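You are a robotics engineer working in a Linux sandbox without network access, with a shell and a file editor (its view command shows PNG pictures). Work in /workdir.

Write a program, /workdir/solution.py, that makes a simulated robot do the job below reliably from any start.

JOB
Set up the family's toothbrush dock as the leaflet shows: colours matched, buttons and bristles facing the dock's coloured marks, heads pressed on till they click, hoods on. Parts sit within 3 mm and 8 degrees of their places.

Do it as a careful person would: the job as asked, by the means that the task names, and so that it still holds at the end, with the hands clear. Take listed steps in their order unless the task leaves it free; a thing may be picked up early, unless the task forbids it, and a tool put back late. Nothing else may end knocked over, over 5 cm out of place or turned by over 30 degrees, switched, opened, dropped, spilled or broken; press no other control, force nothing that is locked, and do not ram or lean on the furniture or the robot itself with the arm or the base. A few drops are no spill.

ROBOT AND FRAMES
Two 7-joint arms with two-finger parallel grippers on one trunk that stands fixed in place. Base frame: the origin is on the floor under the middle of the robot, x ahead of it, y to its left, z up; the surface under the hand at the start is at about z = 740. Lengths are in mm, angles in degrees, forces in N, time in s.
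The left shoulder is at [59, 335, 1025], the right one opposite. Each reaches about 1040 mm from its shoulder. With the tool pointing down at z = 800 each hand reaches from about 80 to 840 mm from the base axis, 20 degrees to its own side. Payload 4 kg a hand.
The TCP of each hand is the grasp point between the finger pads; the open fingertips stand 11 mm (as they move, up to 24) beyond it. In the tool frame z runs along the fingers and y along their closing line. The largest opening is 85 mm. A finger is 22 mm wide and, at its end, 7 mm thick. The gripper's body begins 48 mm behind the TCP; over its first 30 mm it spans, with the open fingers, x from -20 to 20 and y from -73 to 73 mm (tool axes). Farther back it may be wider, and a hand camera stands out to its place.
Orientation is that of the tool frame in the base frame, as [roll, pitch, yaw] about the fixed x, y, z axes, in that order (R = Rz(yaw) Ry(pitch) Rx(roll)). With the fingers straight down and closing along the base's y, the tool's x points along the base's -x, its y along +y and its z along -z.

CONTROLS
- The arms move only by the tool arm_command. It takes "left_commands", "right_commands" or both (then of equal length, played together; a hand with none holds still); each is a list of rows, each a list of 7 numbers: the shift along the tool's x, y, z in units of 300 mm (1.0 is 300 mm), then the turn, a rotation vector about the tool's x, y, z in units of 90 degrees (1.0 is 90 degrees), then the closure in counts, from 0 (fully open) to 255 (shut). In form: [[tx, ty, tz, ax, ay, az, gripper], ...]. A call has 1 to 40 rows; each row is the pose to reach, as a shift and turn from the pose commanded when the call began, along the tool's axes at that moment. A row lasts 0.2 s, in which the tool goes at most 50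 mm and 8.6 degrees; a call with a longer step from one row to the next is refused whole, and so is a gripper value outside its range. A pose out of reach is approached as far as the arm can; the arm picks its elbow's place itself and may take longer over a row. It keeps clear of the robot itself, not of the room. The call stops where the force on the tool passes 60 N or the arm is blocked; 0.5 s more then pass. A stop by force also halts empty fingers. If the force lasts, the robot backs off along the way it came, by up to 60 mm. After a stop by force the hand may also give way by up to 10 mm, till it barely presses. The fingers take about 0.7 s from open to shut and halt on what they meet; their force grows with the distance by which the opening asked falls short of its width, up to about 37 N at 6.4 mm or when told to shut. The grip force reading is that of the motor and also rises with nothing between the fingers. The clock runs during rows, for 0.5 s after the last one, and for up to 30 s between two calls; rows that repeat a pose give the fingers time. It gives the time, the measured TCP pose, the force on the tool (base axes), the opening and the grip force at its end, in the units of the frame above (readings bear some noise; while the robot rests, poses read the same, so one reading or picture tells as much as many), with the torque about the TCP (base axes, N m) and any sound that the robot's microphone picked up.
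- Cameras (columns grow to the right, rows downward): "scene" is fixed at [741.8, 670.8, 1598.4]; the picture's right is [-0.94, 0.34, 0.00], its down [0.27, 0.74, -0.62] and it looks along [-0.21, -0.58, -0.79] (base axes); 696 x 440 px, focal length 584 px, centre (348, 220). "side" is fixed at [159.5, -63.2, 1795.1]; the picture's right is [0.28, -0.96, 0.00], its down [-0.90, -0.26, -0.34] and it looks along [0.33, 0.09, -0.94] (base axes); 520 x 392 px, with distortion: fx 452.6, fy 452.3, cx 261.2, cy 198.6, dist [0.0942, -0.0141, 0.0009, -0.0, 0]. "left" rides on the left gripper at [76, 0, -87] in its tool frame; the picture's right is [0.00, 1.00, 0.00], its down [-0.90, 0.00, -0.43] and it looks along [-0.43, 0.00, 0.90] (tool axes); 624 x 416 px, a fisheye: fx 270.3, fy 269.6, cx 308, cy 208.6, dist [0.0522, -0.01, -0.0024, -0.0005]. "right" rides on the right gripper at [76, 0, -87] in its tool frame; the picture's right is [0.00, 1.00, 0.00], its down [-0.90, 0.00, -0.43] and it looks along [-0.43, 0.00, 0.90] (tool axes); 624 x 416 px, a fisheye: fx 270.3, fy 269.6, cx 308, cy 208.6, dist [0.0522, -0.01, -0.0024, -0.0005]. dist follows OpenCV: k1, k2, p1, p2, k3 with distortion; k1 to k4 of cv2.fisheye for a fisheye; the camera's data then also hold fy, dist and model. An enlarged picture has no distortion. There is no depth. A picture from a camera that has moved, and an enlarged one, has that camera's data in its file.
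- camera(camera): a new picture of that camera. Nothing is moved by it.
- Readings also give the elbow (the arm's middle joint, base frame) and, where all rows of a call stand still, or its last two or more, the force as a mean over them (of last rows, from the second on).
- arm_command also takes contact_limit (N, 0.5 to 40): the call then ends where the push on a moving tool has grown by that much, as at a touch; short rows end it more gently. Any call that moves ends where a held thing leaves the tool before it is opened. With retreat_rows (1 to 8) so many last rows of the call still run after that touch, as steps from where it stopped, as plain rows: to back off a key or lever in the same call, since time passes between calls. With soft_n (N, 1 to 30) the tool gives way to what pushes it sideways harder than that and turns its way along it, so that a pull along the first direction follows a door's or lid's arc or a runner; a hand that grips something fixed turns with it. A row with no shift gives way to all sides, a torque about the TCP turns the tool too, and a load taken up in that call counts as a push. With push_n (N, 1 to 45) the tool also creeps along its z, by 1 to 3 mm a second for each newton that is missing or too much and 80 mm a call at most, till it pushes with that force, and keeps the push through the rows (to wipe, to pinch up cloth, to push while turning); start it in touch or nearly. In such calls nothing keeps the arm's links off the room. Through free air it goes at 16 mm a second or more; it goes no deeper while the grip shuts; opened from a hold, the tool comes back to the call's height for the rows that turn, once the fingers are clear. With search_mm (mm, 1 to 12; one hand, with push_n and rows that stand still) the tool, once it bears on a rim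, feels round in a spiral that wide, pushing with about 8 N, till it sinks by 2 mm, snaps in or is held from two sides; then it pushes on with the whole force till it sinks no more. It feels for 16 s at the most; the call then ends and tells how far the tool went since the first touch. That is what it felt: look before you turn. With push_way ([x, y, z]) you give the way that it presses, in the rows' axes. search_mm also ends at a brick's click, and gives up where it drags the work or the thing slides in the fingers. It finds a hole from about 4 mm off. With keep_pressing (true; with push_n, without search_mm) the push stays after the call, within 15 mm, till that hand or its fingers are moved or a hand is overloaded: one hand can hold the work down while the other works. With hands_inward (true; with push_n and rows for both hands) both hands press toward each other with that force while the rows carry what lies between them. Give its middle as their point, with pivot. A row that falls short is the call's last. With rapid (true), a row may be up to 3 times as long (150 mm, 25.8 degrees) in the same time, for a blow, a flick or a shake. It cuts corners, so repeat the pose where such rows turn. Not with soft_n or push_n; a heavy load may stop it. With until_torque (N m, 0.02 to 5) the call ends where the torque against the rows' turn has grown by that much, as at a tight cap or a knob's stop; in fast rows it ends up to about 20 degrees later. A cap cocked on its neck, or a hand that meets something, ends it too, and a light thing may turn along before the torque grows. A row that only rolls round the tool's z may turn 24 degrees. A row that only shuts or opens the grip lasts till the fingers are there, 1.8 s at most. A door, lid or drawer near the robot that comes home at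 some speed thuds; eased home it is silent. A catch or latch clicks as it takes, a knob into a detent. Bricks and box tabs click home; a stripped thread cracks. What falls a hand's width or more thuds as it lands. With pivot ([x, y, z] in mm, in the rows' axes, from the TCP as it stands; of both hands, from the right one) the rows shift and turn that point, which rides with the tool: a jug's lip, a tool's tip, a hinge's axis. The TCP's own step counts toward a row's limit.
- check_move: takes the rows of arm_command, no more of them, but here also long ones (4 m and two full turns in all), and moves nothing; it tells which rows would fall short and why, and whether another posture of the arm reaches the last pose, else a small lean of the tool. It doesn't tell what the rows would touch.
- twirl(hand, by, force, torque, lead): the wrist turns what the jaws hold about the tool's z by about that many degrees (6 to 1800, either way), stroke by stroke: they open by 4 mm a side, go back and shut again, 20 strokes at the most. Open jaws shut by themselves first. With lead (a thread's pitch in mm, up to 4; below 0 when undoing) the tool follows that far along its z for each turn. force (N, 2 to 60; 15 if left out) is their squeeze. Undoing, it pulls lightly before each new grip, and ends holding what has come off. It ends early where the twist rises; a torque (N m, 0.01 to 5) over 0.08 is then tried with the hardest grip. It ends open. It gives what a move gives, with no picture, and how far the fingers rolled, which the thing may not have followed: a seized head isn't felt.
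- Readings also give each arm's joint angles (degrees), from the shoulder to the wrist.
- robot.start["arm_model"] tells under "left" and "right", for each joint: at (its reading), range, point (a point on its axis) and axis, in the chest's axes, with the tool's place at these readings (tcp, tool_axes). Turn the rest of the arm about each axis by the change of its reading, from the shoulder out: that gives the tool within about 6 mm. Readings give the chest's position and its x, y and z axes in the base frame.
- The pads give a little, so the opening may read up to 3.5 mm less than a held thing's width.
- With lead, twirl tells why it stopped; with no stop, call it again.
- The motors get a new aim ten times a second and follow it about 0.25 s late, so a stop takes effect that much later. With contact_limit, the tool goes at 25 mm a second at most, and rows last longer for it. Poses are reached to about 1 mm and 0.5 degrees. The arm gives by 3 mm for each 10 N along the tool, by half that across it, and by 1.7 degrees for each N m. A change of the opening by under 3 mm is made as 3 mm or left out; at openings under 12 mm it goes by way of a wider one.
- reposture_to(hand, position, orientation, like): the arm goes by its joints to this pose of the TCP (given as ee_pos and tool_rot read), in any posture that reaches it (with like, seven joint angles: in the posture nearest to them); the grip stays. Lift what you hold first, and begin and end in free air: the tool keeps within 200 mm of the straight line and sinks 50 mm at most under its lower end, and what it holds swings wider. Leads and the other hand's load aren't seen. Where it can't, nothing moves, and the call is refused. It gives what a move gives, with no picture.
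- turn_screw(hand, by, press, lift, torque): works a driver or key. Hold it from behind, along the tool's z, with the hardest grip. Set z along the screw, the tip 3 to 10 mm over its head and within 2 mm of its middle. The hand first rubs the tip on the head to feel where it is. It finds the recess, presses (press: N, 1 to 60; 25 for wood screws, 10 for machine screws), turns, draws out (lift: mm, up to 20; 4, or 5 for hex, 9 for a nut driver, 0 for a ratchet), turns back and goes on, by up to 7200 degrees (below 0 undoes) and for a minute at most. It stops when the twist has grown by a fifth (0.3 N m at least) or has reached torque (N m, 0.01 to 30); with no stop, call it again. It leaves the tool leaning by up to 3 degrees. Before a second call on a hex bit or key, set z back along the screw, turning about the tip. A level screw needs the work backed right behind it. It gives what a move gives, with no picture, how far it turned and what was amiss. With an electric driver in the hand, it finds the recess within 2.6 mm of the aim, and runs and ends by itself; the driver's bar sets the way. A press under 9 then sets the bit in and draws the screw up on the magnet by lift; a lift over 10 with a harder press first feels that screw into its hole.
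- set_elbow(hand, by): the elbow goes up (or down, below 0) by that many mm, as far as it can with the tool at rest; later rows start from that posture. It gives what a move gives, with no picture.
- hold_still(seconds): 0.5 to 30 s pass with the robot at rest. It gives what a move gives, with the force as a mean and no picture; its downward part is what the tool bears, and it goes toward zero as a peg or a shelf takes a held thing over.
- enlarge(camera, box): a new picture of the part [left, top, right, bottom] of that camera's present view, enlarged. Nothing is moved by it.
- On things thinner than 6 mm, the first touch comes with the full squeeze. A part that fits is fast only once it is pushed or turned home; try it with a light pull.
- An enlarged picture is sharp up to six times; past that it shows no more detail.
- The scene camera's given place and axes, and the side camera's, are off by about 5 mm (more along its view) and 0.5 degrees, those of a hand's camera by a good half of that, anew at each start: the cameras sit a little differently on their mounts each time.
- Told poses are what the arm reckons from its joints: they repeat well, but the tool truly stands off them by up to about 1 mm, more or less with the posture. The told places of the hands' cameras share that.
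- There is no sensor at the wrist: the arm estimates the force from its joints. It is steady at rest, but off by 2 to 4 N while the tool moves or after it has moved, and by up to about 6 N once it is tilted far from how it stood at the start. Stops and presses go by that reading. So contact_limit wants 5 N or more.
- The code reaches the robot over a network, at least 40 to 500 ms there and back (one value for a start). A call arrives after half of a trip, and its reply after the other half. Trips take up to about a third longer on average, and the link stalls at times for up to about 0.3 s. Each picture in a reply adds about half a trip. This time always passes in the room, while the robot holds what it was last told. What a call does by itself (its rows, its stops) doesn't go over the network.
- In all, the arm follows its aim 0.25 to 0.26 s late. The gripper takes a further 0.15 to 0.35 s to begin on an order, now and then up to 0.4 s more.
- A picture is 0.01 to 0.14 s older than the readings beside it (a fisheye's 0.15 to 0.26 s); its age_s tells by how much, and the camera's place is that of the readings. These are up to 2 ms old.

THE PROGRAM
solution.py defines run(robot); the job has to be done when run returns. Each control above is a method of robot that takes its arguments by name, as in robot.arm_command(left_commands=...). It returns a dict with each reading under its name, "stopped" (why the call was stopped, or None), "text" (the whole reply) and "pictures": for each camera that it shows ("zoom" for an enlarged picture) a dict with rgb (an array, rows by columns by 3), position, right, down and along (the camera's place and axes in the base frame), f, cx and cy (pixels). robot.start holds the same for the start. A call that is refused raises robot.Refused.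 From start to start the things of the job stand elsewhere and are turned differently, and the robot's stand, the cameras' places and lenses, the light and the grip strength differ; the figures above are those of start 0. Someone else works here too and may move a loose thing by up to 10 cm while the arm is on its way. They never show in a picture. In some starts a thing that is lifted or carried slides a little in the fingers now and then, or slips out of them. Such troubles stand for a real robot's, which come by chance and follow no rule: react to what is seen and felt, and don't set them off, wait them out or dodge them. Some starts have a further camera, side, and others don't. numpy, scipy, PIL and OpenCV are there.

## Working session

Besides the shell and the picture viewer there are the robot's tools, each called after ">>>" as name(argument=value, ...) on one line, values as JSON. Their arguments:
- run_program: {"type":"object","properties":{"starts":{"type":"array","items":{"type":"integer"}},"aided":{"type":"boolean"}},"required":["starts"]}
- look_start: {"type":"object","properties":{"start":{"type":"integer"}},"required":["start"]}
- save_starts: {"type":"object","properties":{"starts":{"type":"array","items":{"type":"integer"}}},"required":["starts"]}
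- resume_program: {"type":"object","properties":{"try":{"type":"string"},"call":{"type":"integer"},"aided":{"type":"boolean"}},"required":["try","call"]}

Start 0 reads:
t: 0.0
left_ee_pos: [426.6, 172.0, 1062.7]
left_tool_rot: [-180.0, 0.0, -179.9]
left_wrist_force: [0.0, 0.0, 0.0]
left_moment: [0.0, 0.0, 0.0]
left_grip_width: 85.1
left_grip_force: 0.1
left_joint angles: [-5.5, 16.2, -38.2, 88.1, 10.1, 79.2, 146.5]
left_elbow: [172.0, 348.2, 1430.1]
right_ee_pos: [490.6, -233.5, 995.9]
right_tool_rot: [-180.0, 0.1, -180.0]
right_wrist_force: [0.0, 0.0, 0.0]
right_moment: [0.0, 0.0, 0.0]
right_grip_width: 85.1
right_grip_force: 0.0
right_joint angles: [-24.4, 32.1, -59.3, 89.2, 28.3, 74.9, 141.4]
right_elbow: [256.0, -428.0, 1384.2]
chest position: [-0.1, -0.0, 1024.8]
chest axes: [[1.0, 0.0004, 0.0], [-0.0004, 1.0, 0.0], [0.0, 0.0, 1.0]]
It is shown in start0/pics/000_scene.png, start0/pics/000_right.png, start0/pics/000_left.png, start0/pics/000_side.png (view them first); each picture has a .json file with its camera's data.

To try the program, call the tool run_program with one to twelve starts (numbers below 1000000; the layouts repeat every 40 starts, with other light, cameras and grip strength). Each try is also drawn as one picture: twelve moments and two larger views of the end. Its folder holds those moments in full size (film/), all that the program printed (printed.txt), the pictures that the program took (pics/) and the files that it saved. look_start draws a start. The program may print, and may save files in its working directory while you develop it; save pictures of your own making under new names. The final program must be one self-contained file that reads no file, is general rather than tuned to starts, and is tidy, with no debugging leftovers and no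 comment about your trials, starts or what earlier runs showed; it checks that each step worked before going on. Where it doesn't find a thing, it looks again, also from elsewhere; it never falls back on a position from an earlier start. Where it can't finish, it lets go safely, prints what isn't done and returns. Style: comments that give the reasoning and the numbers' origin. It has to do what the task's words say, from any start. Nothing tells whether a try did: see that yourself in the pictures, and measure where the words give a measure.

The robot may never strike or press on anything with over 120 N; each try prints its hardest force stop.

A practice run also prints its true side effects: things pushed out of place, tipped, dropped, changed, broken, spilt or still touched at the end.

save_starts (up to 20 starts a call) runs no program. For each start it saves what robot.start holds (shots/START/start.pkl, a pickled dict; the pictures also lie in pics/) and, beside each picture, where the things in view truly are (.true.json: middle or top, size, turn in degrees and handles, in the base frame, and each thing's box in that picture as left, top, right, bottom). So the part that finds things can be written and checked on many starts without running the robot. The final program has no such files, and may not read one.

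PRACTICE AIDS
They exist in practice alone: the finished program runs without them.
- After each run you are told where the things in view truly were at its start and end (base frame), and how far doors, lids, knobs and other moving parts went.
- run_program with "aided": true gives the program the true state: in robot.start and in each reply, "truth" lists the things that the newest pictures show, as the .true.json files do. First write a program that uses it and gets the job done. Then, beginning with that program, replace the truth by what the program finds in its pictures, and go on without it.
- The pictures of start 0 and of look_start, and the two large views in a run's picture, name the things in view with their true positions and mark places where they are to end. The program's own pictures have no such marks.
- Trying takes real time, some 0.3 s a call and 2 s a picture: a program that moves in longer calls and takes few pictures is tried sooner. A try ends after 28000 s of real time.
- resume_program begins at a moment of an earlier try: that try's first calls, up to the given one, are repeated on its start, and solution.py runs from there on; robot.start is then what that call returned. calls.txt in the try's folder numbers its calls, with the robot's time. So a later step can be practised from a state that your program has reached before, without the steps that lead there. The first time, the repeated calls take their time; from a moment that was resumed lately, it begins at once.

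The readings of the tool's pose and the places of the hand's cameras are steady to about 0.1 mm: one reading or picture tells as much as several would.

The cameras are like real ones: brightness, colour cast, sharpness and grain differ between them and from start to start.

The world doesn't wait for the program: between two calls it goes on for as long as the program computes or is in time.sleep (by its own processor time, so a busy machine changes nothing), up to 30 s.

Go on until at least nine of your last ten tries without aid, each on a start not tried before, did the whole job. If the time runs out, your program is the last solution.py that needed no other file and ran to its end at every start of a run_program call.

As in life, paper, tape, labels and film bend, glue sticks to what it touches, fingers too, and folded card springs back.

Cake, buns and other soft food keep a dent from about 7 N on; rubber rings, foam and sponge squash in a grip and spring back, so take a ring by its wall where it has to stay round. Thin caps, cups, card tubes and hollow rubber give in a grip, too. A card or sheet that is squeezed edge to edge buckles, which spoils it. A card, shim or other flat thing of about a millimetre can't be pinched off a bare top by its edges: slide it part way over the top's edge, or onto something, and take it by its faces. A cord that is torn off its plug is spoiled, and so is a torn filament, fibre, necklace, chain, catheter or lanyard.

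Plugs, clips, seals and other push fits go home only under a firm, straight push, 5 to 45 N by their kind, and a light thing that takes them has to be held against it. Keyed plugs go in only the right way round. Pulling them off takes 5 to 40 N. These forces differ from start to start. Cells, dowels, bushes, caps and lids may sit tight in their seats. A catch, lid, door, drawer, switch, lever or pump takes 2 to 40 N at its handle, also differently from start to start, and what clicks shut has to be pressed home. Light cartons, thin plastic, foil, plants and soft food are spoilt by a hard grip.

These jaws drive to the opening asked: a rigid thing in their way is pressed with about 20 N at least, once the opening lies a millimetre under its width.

```bash
cd /workdir; ls -laR . | head -50; cat start0/pics/*.json; nproc; free -g; python3 -c "import cv2, scipy, numpy, sys; print(cv2.__version__, scipy.__version__, numpy.__version__, sys.version)"; pip list 2>/dev/null
```

```text
.:
total 16
drwxr-xr-x  4 agent agent 4096 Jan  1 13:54 .
drwxr-xr-x 22 root  root  4096 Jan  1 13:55 ..
drwxr-xr-x  2 agent agent 4096 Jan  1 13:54 pics
drwxr-xr-x  3 agent agent 4096 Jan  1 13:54 start0

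./pics:
total 8
drwxr-xr-x 2 agent agent 4096 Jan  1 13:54 .
drwxr-xr-x 4 agent agent 4096 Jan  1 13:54 ..

./start0:
total 12
drwxr-xr-x 3 agent agent 4096 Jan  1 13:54 .
drwxr-xr-x 4 agent agent 4096 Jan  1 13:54 ..
drwxr-xr-x 2 agent agent 4096 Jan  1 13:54 pics

./start0/pics:
total 1516
drwxr-xr-x 2 agent agent   4096 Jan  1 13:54 .
drwxr-xr-x 3 agent agent   4096 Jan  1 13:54 ..
-rw-r--r-- 1 agent agent    271 Jan  1  1970 000_left.json
-rw-r--r-- 1 agent agent 398170 Jan  1  1970 000_left.png
-rw-r--r-- 1 agent agent    271 Jan  1  1970 000_right.json
-rw-r--r-- 1 agent agent 412245 Jan  1  1970 000_right.png
-rw-r--r-- 1 agent agent    194 Jan  1  1970 000_scene.json
-rw-r--r-- 1 agent agent 382883 Jan  1  1970 000_scene.png
-rw-r--r-- 1 agent agent    271 Jan  1  1970 000_side.json
-rw-r--r-- 1 agent agent 325023 Jan  1  1970 000_side.png
{"position": [350.1, 171.9, 1149.5], "right": [-0.0002, 1.0, -0.0014], "down": [0.9032, 0.0008, 0.4292], "along": [0.4292, -0.0012, -0.9032], "f": 270.3, "cx": 308.0, "cy": 208.6, "fy": 269.6, "dist": [0.0522, -0.01, -0.0024, -0.0005], "model": "fisheye", "age_s": 0.253}{"position": [413.1, -233.4, 1082.7], "right": [0.0004, 1.0, -0.0009], "down": [0.9029, -0.0001, 0.4297], "along": [0.4297, -0.001, -0.9029], "f": 270.3, "cx": 308.0, "cy": 208.6, "fy": 269.6, "dist": [0.0522, -0.01, -0.0024, -0.0005], "model": "fisheye", "age_s": 0.178}{"position": [741.8, 670.8, 1598.4], "right": [-0.939, 0.3439, 0.0], "down": [0.2702, 0.7378, -0.6186], "along": [-0.2127, -0.5808, -0.7857], "f": 584.0, "cx": 348.0, "cy": 220.0, "age_s": 0.03}{"position": [159.5, -63.2, 1795.1], "right": [0.2758, -0.9612, 0.0], "down": [-0.9026, -0.259, -0.3438], "along": [0.3304, 0.0948, -0.9391], "f": 452.6, "cx": 261.2, "cy": 198.6, "fy": 452.3, "dist": [0.0942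, -0.0141, 0.0009, -0.0, 0], "model": "radial", "age_s": 0.034}2
               total        used        free      shared  buff/cache   available
Mem:               3           0           3           0           0           3
Swap:              0           0           0
4.12.0 1.16.1 2.3.5 3.13.15 (main, Aug  5 2026, 12:25:43) [GCC 15.3.0]
```

View /workdir/start0/pics/000_scene.png

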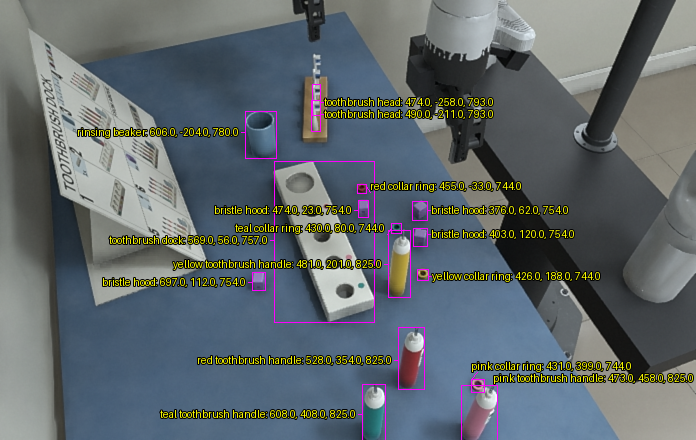

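View /workdir/start0/pics/000_right.png

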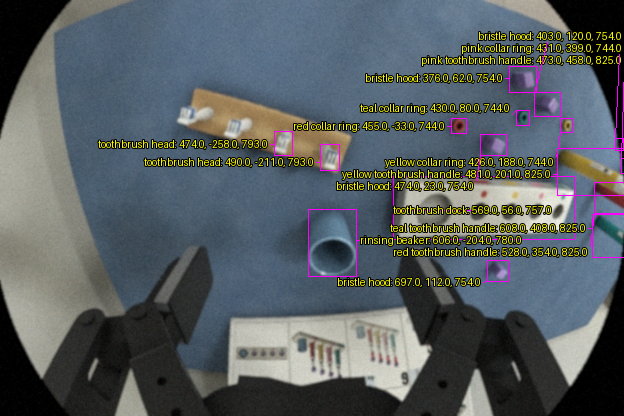

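View /workdir/start0/pics/000_left.png

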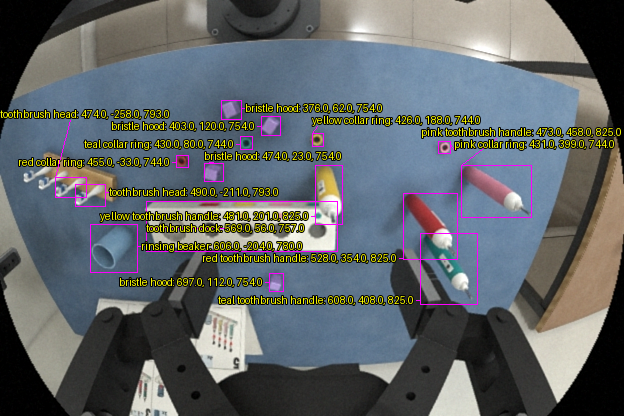

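View /workdir/start0/pics/000_side.png

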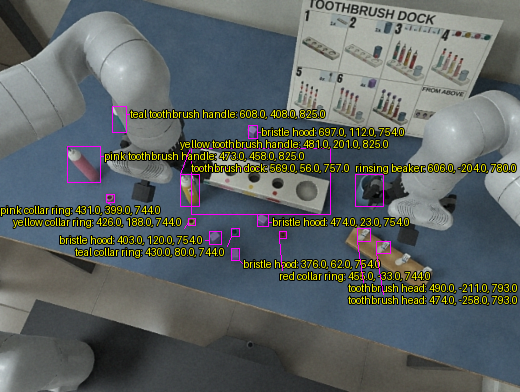

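>>> save_starts(starts=[0,1,2,3,4,5,6,7,8,9,10,11,12,13,14,15,16,17,18,19])

```text
shots/0: start.pkl, pics/000_scene.true.json, pics/000_right.true.json, pics/000_left.true.json, pics/000_side.true.json
shots/1: start.pkl, pics/000_scene.true.json, pics/000_right.true.json, pics/000_left.true.json, pics/000_side.true.json
shots/2: start.pkl, pics/000_scene.true.json, pics/000_right.true.json, pics/000_left.true.json, pics/000_side.true.json
shots/3: start.pkl, pics/000_scene.true.json, pics/000_right.true.json, pics/000_left.true.json, pics/000_side.true.json
shots/4: start.pkl, pics/000_scene.true.json, pics/000_right.true.json, pics/000_left.true.json, pics/000_side.true.json
shots/5: start.pkl, pics/000_scene.true.json, pics/000_right.true.json, pics/000_left.true.json, pics/000_side.true.json
shots/6: start.pkl, pics/000_scene.true.json, pics/000_right.true.json, pics/000_left.true.json, pics/000_side.true.json
shots/7: start.pkl, pics/000_scene.true.json, pics/000_right.true.json, pics/000_left.true.json, pics/000_side.true.json
shots/8: start.pkl, pics/000_scene.true.json, pics/000_right.true.json, pics/000_left.true.json, pics/000_side.true.json
shots/9: start.pkl, pics/000_scene.true.json, pics/000_right.true.json, pics/000_left.true.json, pics/000_side.true.json
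shots/10: start.pkl, pics/000_scene.true.json, pics/000_right.true.json, pics/000_left.true.json, pics/000_side.true.json
shots/11: start.pkl, pics/000_scene.true.json, pics/000_right.true.json, pics/000_left.true.json, pics/000_side.true.json
shots/12: start.pkl, pics/000_scene.true.json, pics/000_right.true.json, pics/000_left.true.json, pics/000_side.true.json
shots/13: start.pkl, pics/000_scene.true.json, pics/000_right.true.json, pics/000_left.true.json, pics/000_side.true.json
shots/14: start.pkl, pics/000_scene.true.json, pics/000_right.true.json, pics/000_left.true.json, pics/000_side.true.json
shots/15: start.pkl, pics/000_scene.true.json, pics/000_right.true.json, pics/000_left.true.json, pics/000_side.true.json
shots/16: start.pkl, pics/000_scene.true.json, pics/000_right.true.json, pics/000_left.true.json, pics/000_side.true.json
shots/17: start.pkl, pics/000_scene.true.json, pics/000_right.true.json, pics/000_left.true.json, pics/000_side.true.json
shots/18: start.pkl, pics/000_scene.true.json, pics/000_right.true.json, pics/000_left.true.json, pics/000_side.true.json
shots/19: start.pkl, pics/000_scene.true.json, pics/000_right.true.json, pics/000_left.true.json, pics/000_side.true.json
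```

```bash
cd /workdir; cat > solution.py <<'EOF'
import numpy as np
from PIL import Image
def run(robot):
    print(robot.start.keys())
    print(robot.start['text'])
    print(robot.start.get('truth'))
    for i,box in enumerate([[280,0,510,150],[290,0,400,80],[390,10,500,90],[280,60,390,140],[380,70,490,150]]):
        r=robot.enlarge(camera='side',box=box)
        p=r['pictures']['zoom']
        print({k:v for k,v in p.items() if k!='rgb'},p['rgb'].shape, r['text'])
    r=robot.enlarge(camera='scene',box=[20,20,220,310])
    r=robot.enlarge(camera='scene',box=[260,150,440,330])
    r=robot.enlarge(camera='right',box=[170,80,360,180])
    r=robot.enlarge(camera='left',box=[140,90,350,270])
EOF
```

```text
(no output)
```

>>> run_program(starts=[0], aided=true)

```text
start 0: the program ran to its end; ended at 5 s after 9 calls; force stops 0; side effects: none; picture: runs/002_start0/film.png
truly, at the start (base frame, mm): toothbrush dock middle [569.0, 56.0, 757.0], turned -90.0 degrees; rinsing beaker middle [606.0, -204.0, 780.0], turned -8.0 degrees; teal toothbrush handle middle [608.0, 408.0, 825.0], turned -39.0 degrees; teal collar ring middle [430.0, 80.0, 744.0], turned 89.0 degrees; bristle hood middle [697.0, 112.0, 754.0], turned 159.0 degrees; pink toothbrush handle middle [473.0, 458.0, 825.0], turned -162.0 degrees; pink collar ring middle [431.0, 399.0, 744.0], turned 122.0 degrees; bristle hood middle [376.0, 62.0, 754.0], turned -71.0 degrees; yellow toothbrush handle middle [481.0, 201.0, 825.0], turned -47.0 degrees; yellow collar ring middle [426.0, 188.0, 744.0], turned 1.0 degrees; bristle hood middle [474.0, 23.0, 754.0], turned 162.0 degrees; red toothbrush handle middle [528.0, 354.0, 825.0], turned -134.0 degrees; red collar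 ring middle [455.0, -33.0, 744.0], turned 20.0 degrees; bristle hood middle [403.0, 120.0, 754.0], turned 55.0 degrees; toothbrush head middle [490.0, -211.0, 793.0], turned -109.0 degrees; toothbrush head middle [474.0, -258.0, 793.0], turned -109.0 degrees
truly, at the end (base frame, mm): toothbrush dock middle [569.0, 56.0, 757.0], turned -90.0 degrees; rinsing beaker middle [606.0, -204.0, 780.0], turned -8.0 degrees; teal toothbrush handle middle [608.0, 408.0, 825.0], turned -39.0 degrees; teal collar ring middle [430.0, 80.0, 744.0], turned 89.0 degrees; bristle hood middle [697.0, 112.0, 754.0], turned 159.0 degrees; pink toothbrush handle middle [473.0, 458.0, 825.0], turned -162.0 degrees; pink collar ring middle [431.0, 399.0, 744.0], turned 122.0 degrees; bristle hood middle [376.0, 62.0, 754.0], turned -71.0 degrees; yellow toothbrush handle middle [481.0, 201.0, 825.0], turned -47.0 degrees; yellow collar ring middle [426.0, 188.0, 744.0], turned 1.0 degrees; bristle hood middle [474.0, 23.0, 754.0], turned 162.0 degrees; red toothbrush handle middle [528.0, 354.0, 825.0], turned -134.0 degrees; red collar ring middle [455.0, -33.0, 744.0], turned 20.0 degrees; bristle hood middle [403.0, 120.0, 754.0], turned 55.0 degrees; toothbrush head middle [490.0, -211.0, 793.0], turned -109.0 degrees; toothbrush head middle [474.0, -258.0, 793.0], turned -109.0 degrees
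0]}, {'name': 'yellow collar ring', 'centre': [426.0, 188.0, 744.0], 'size': [17.0, 17.0, 8.0], 'yaw': 1.0, 'tilt': 0, 'foot_top_z': [740.0, 748.0]}, {'name': 'bristle hood', 'centre': [474.0, 23.0, 754.0], 'size': [18.0, 20.0, 28.0], 'yaw': 162.0, 'tilt': 0, 'foot_top_z': [740.0, 768.0]}, {'name': 'red toothbrush handle', 'centre': [528.0, 354.0, 825.0], 'size': [27.0, 27.0, 169.0], 'yaw': -134.0, 'tilt': 0, 'foot_top_z': [740.0, 909.0]}, {'name': 'red collar ring', 'centre': [455.0, -33.0, 744.0], 'size': [17.0, 17.0, 8.0], 'yaw': 20.0, 'tilt': 0, 'foot_top_z': [740.0, 748.0]}, {'name': 'bristle hood', 'centre': [403.0, 120.0, 754.0], 'size': [18.0, 20.0, 28.0], 'yaw': 55.0, 'tilt': 0, 'foot_top_z': [740.0, 768.0]}, {'name': 'toothbrush head', 'centre': [490.0, -211.0, 793.0], 'size': [13.0, 19.0, 74.0], 'yaw': -109.0, 'tilt': 0, 'foot_top_z': [756.0, 830.0]}, {'name': 'toothbrush head', 'centre': [474.0, -258.0, 793.0], 'size': [13.0, 19.0, 74.0], 'yaw': -109.0, 'tilt': 0, 'foot_top_z': [756.0, 830.0]}]
{'position': array([ 159.5,  -63.2, 1795.1]), 'right': array([ 0.2758, -0.9612,  0.    ]), 'down': array([-0.9026, -0.259 , -0.3438]), 'along': array([ 0.3304,  0.0948, -0.9391]), 'f': 1051.2, 'cx': -43.0, 'cy': 455.3, 'age_s': 0.044} (392, 520, 3) 2.32 times; it has an f, cx and cy of its own
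{'position': array([ 159.5,  -63.2, 1795.1]), 'right': array([ 0.2758, -0.9612,  0.    ]), 'down': array([-0.9026, -0.259 , -0.3438]), 'along': array([ 0.3304,  0.0948, -0.9391]), 'f': 2169.4, 'cx': -136.0, 'cy': 939.8, 'age_s': 0.029} (392, 520, 3) 4.79 times; it has an f, cx and cy of its own
{'position': array([ 159.5,  -63.2, 1795.1]), 'right': array([ 0.2758, -0.9612,  0.    ]), 'down': array([-0.9026, -0.259 , -0.3438]), 'along': array([ 0.3304,  0.0948, -0.9391]), 'f': 2217.1, 'cx': -617.8, 'cy': 907.6, 'age_s': 0.048} (392, 520, 3) 4.90 times; it has an f, cx and cy of its own
{'position': array([ 159.5,  -63.2, 1795.1]), 'right': array([ 0.2758, -0.9612,  0.    ]), 'down': array([-0.9026, -0.259 , -0.3438]), 'along': array([ 0.3304,  0.0948, -0.9391]), 'f': 2158.2, 'cx': -89.0, 'cy': 662.4, 'age_s': 0.034} (392, 520, 3) 4.77 times; it has an f, cx and cy of its own
{'position': array([ 159.5,  -63.2, 1795.1]), 'right': array([ 0.2758, -0.9612,  0.    ]), 'down': array([-0.9026, -0.259 , -0.3438]), 'along': array([ 0.3304,  0.0948, -0.9391]), 'f': 2212.0, 'cx': -573.1, 'cy': 622.9, 'age_s': 0.053} (392, 520, 3) 4.89 times; it has an f, cx and cy of its own
```

```bash
cd /workdir; ls -R runs | head -60; cat runs/002_start0/printed.txt | cut -c1-3000; cat shots/0/pics/000_scene.true.json | head -c 3000
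```

```text
runs:
002_start0

runs/002_start0:
calls.txt
film
film.png
pics
printed.txt
solution.py

runs/002_start0/film:
00_0s.png
01_0s.png
02_0s.png
03_0s.png
04_0s.png
05_0s.png
06_5s.png
07_5s.png
08_5s.png
09_5s.png
10_5s.png
11_5s.png

runs/002_start0/pics:
000_left.json
000_left.png
000_right.json
000_right.png
000_scene.json
000_scene.png
000_side.json
000_side.png
001_zoom.json
001_zoom.png
002_zoom.json
002_zoom.png
003_zoom.json
003_zoom.png
004_zoom.json
004_zoom.png
005_zoom.json
005_zoom.png
006_zoom.json
006_zoom.png
007_zoom.json
007_zoom.png
008_zoom.json
008_zoom.png
009_zoom.json
009_zoom.png
dict_keys(['stopped', 'text', 't', 'left_ee_pos', 'left_tool_rot', 'left_wrist_force', 'left_moment', 'left_grip_width', 'left_grip_force', 'left_joint angles', 'left_elbow', 'right_ee_pos', 'right_tool_rot', 'right_wrist_force', 'right_moment', 'right_grip_width', 'right_grip_force', 'right_joint angles', 'right_elbow', 'chest position', 'chest axes', 'truth', 'pictures', 'arm_model'])
t: 0.0
left_ee_pos: [426.6, 172.0, 1062.7]
left_tool_rot: [-180.0, 0.0, -179.9]
left_wrist_force: [0.0, 0.0, 0.0]
left_moment: [0.0, 0.0, 0.0]
left_grip_width: 85.1
left_grip_force: 0.1
left_joint angles: [-5.5, 16.2, -38.2, 88.1, 10.1, 79.2, 146.5]
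left_elbow: [172.0, 348.2, 1430.1]
right_ee_pos: [490.6, -233.5, 995.9]
right_tool_rot: [-180.0, 0.1, -180.0]
right_wrist_force: [0.0, 0.0, 0.0]
right_moment: [0.0, 0.0, 0.0]
right_grip_width: 85.1
right_grip_force: 0.0
right_joint angles: [-24.4, 32.1, -59.3, 89.2, 28.3, 74.9, 141.4]
right_elbow: [256.0, -428.0, 1384.2]
chest position: [-0.1, -0.0, 1024.8]
chest axes: [[1.0, 0.0004, 0.0], [-0.0004, 1.0, 0.0], [0.0, 0.0, 1.0]]
[{'name': 'toothbrush dock', 'centre': [569.0, 56.0, 757.0], 'size': [330.0, 80.0, 34.0], 'yaw': -90.0, 'tilt': 0, 'foot_top_z': [740.0, 774.0]}, {'name': 'rinsing beaker', 'centre': [606.0, -204.0, 780.0], 'size': [56.0, 55.0, 80.0], 'yaw': -8.0, 'tilt': 0, 'foot_top_z': [740.0, 820.0]}, {'name': 'teal toothbrush handle', 'centre': [608.0, 408.0, 825.0], 'size': [27.0, 27.0, 169.0], 'yaw': -39.0, 'tilt': 0, 'foot_top_z': [740.0, 909.0]}, {'name': 'teal collar ring', 'centre': [430.0, 80.0, 744.0], 'size': [17.0, 17.0, 8.0], 'yaw': 89.0, 'tilt': 0, 'foot_top_z': [740.0, 748.0]}, {'name': 'bristle hood', 'centre': [697.0, 112.0, 754.0], 'size': [18.0, 20.0, 28.0], 'yaw': 159.0, 'tilt': 0, 'foot_top_z': [740.0, 768.0]}, {'name': 'pink toothbrush handle', 'centre': [473.0, 458.0, 825.0], 'size': [27.0, 27.0, 169.0], 'yaw': -162.0, 'tilt': 0, 'foot_top_z': [740.0, 909.0]}, {'name': 'pink collar ring', 'centre': [431.0, 399.0, 744.0], 'size': [17.0, 17.0, 8.0], 'yaw': 122.0, 'tilt': 0, 'foot_top_z': [740.0, 748.0]}, {'name': 'bristle hood', 'centre': [376.0, 62.0, 754.0], 'size': [18.0, 20.0, 28.0], 'yaw': -71.0, 'tilt': 0, 'foot_top_z': [740.0, 768.0]}, {'name': 'yellow toothbrush handle', 'centre': [481.0, 201.0, 825.0], 'size': [27.0, 27.0, 169.0], 'yaw': -47.0, 'tilt': 0, 'foot_top_z': [740.0, 909.0]}, {'name': 'yellow collar ring', 'centre': [426.0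, 188.0, 744.0], 'size': [17.0, 17.0, 8.0], 'yaw': 1.0, 'tilt': 0, 'foot_top_z': [740.0, 748.0]}, {'name': 'bristle hood', 'centre': [474.0, 23.0, 754.0], 'size': [18.0, 20.0, 28.0], 'yaw': 162.0, 'tilt': 0, 'foot_top_z': [740.0, 768.0]}, {'name': 'red toothbrush handle', 'centre': [528.0, 354.0, 825.0], 'size': [27.0, 27.0, 169.0], 'yaw': -134.0, 'tilt': 0, 'foot_top_z': [740.0, 909.0]}, {'name': 'red collar ring', 'centre': [455.0, -33.0, 744.0], 'size': [17.0, 17.0, 8.0], 'yaw': 20.0, 'tilt': 0, 'foot_top_z': [740.0, 748.0]}, {'name': 'bristle hood', 'centre': [403.0, 120.0, 754.0], 'size': [18.0, 20.0, 28.0], 'yaw': 55.0, 'tilt': 0, 'foot_top_z': [740.0, 768.0]}, {'name': 'toothbrush head', 'centre': [490.0, -211.0, 793.0], 'size': [13.0, 19.0, 74.0], 'yaw': -109.0, 'tilt': 0, 'foot_top_z': [756.0, 830.0]}, {'name': 'toothbrush head', 'centre': [474.0, -258.0, 793.0], 'size': [13.0, 19.0, 74.0], 'yaw': -109.0, 'tilt': 0, 'foot_top_z': [756.0, 830.0]}]
{'position': array([ 159.5,  -63.2, 1795.1]), 'right': array([ 0.2758, -0.9612,  0.    ]), 'down': array([-0.9026, -0.259 , -0.3438]), 'along': array([ 0.3304,  0.0948, -0.9391]), 'f': 1051.2, 'cx': -43.0, 'cy': 455.3, 'age_s': 0.044} (392, 520, 3) 2.32 times; it has an f, cx and cy of its own
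{'position': array([ 159.5,  -63.2, 1795.1]), 'right': array([ 0.2758, -0.9612,  0.    ]), 'down': array([-0.9026, -0.259 , -0.3438]), 'along': array([ 0.3304,  0.0948, -0.9391]), 'f': 2169.4, 'cx': -136.0, 'cy': 939.8, 'age_s': 0.029} (392, 520, 3) 4.79 times; it has an f, cx and cy of its own
{'position': array([ 159.5,  -63.2, 1795.1]), 'right': array([ 0.2758, -0.9612,  0.    ]), 'down': array([-0.9026, -0.259 , -0.3438]), 'along': array([ 0.3304,  0.0948, -0.9391]), 'f': 2217.1, 'cx': -617.8, 'cy': 907.6, 'age_s': 0.048} (392, 520, 3) 4.90 times; it has an f, cx and cy of its own
{'position': array([ 159.5,  -63.2, 1795.1]), 'right': array([ 0.2758, -0.9612,  0.    ]), 'down': array([-0.9026, -0.259 , -0.3438]), 'along': array([ 0.3304,  0.0948, -0.9391]), 'f': 2158.2, 'cx': -89.0, 'cy': 662.4, 'age_s': 0.034} (392, 520, 3) 4.77 times; it has an f, cx and cy of its own
{'position': array([ 159.5,  -63.2, 1795.1]), 'right': array([ 0.2758, -0.9612,  0.    ]), 'down': array([-0.9026, -0.259 , -0.3438]), 'along': array([ 0.3304,  0.0948, -0.9391]), 'f': 2212.0, 'cx': -573.1, 'cy': 622.9, 'age_s': 0.053} (392, 520, 3) 4.89 times; it has an f, cx and cy of its own
{"time_s": 0.0, "things": [{"name": "toothbrush dock", "centre": [569.0, 56.0, 757.0], "size": [330.0, 80.0, 34.0], "yaw": -90.0, "tilt": 0, "foot_top_z": [740.0, 774.0], "box": [274, 161, 374, 322]}, {"name": "rinsing beaker", "centre": [606.0, -204.0, 780.0], "size": [56.0, 55.0, 80.0], "yaw": -8.0, "tilt": 0, "foot_top_z": [740.0, 820.0], "box": [245, 111, 276, 158]}, {"name": "teal toothbrush handle", "centre": [608.0, 408.0, 825.0], "size": [27.0, 27.0, 169.0], "yaw": -39.0, "tilt": 0, "foot_top_z": [740.0, 909.0], "box": [362, 384, 385, 440]}, {"name": "teal collar ring", "centre": [430.0, 80.0, 744.0], "size":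 [17.0, 17.0, 8.0], "yaw": 89.0, "tilt": 0, "foot_top_z": [740.0, 748.0], "box": [391, 223, 401, 233]}, {"name": "bristle hood", "centre": [697.0, 112.0, 754.0], "size": [18.0, 20.0, 28.0], "yaw": 159.0, "tilt": 0, "foot_top_z": [740.0, 768.0], "box": [252, 272, 265, 290]}, {"name": "pink toothbrush handle", "centre": [473.0, 458.0, 825.0], "size": [27.0, 27.0, 169.0], "yaw": -162.0, "tilt": 0, "foot_top_z": [740.0, 909.0], "box": [461, 385, 497, 440]}, {"name": "pink collar ring", "centre": [431.0, 399.0, 744.0], "size": [17.0, 17.0, 8.0], "yaw": 122.0, "tilt": 0, "foot_top_z": [740.0, 748.0], "box": [471, 379, 484, 392]}, {"name": "bristle hood", "centre": [376.0, 62.0, 754.0], "size": [18.0, 20.0, 28.0], "yaw": -71.0, "tilt": 0, "foot_top_z": [740.0, 768.0], "box": [412, 201, 427, 220]}, {"name": "yellow toothbrush handle", "centre": [481.0, 201.0, 825.0], "size": [27.0, 27.0, 169.0], "yaw": -47.0, "tilt": 0, "foot_top_z": [740.0, 909.0], "box": [388, 230, 410, 297]}, {"name": "yellow collar ring", "centre": [426.0, 188.0, 744.0], "size": [17.0, 17.0, 8.0], "yaw": 1.0, "tilt": 0, "foot_top_z": [740.0, 748.0], "box": [417, 269, 428, 280]}, {"name": "bristle hood", "centre": [474.0, 23.0, 754.0], "size": [18.0, 20.0, 28.0], "yaw": 162.0, "tilt": 0, "foot_top_z": [740.0, 768.0], "box": [358, 200, 368, 217]}, {"name": "red toothbrush handle", "centre": [528.0, 354.0, 825.0], "size": [27.0, 27.0, 169.0], "yaw": -134.0, "tilt": 0, "foot_top_z": [740.0, 909.0], "box": [398, 327, 424, 389]}, {"name": "red collar ring", "centre": [455.0, -33.0, 744.0], "size": [17.0, 17.0, 8.0], "yaw": 20.0, "tilt": 0, "foot_top_z": [740.0, 748.0], "box": [357, 184, 366, 193]}, {"name": "bristle hood", "centre": [403.0, 120.0, 754.0], "size": [18.0, 20.0, 28.0], "yaw": 55.0, "tilt": 0, "foot_top_z":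 [740.0, 768.0], "box": [413, 228, 427, 246]}, {"name": "toothbrush head", "centre": [490.0, -211.0, 793.0], "size": [13.0, 19.0, 74.0], "yaw": -109.0, "tilt": 0, "foot_top_z": [756.0, 830.0], "box": [311, 100, 320, 131]}, {"name": "toothbrush head", "centre": [474.0, -258.0, 793.0], "size": [13.0, 19.0, 74.0], "yaw": -109.0, "tilt": 0, "foot_top_z": [756.0, 830.0], "box": [312, 84, 320, 115]}]}
```

```bash
cd /workdir; cat > mont.py <<'EOF'
import sys
from PIL import Image, ImageDraw
def mont(files,out,cols=2,scale=1.0,label=True):
    ims=[Image.open(f).convert('RGB') for f in files]
    ims=[i.resize((int(i.width*scale),int(i.height*scale)),Image.LANCZOS) for i in ims]
    w=max(i.width for i in ims);h=max(i.height for i in ims)
    rows=(len(ims)+cols-1)//cols
    M=Image.new('RGB',(w*cols,h*rows))
    for k,i in enumerate(ims):
        if label: ImageDraw.Draw(i).text((3,3),'/'.join(files[k].split('/')[-3::2]),fill=(255,255,0))
        M.paste(i,((k%cols)*w,(k//cols)*h))
    M.save(out)
if __name__=='__main__':
    mont(sys.argv[4:],sys.argv[1],int(sys.argv[2]),float(sys.argv[3]))
EOF
python3 mont.py /tmp/a.png 2 1.7 runs/002_start0/pics/00[2-5]_zoom.png; python3 mont.py /tmp/b.png 2 1.3 runs/002_start0/pics/00[6-9]_zoom.png
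```

```text
(no output)
```

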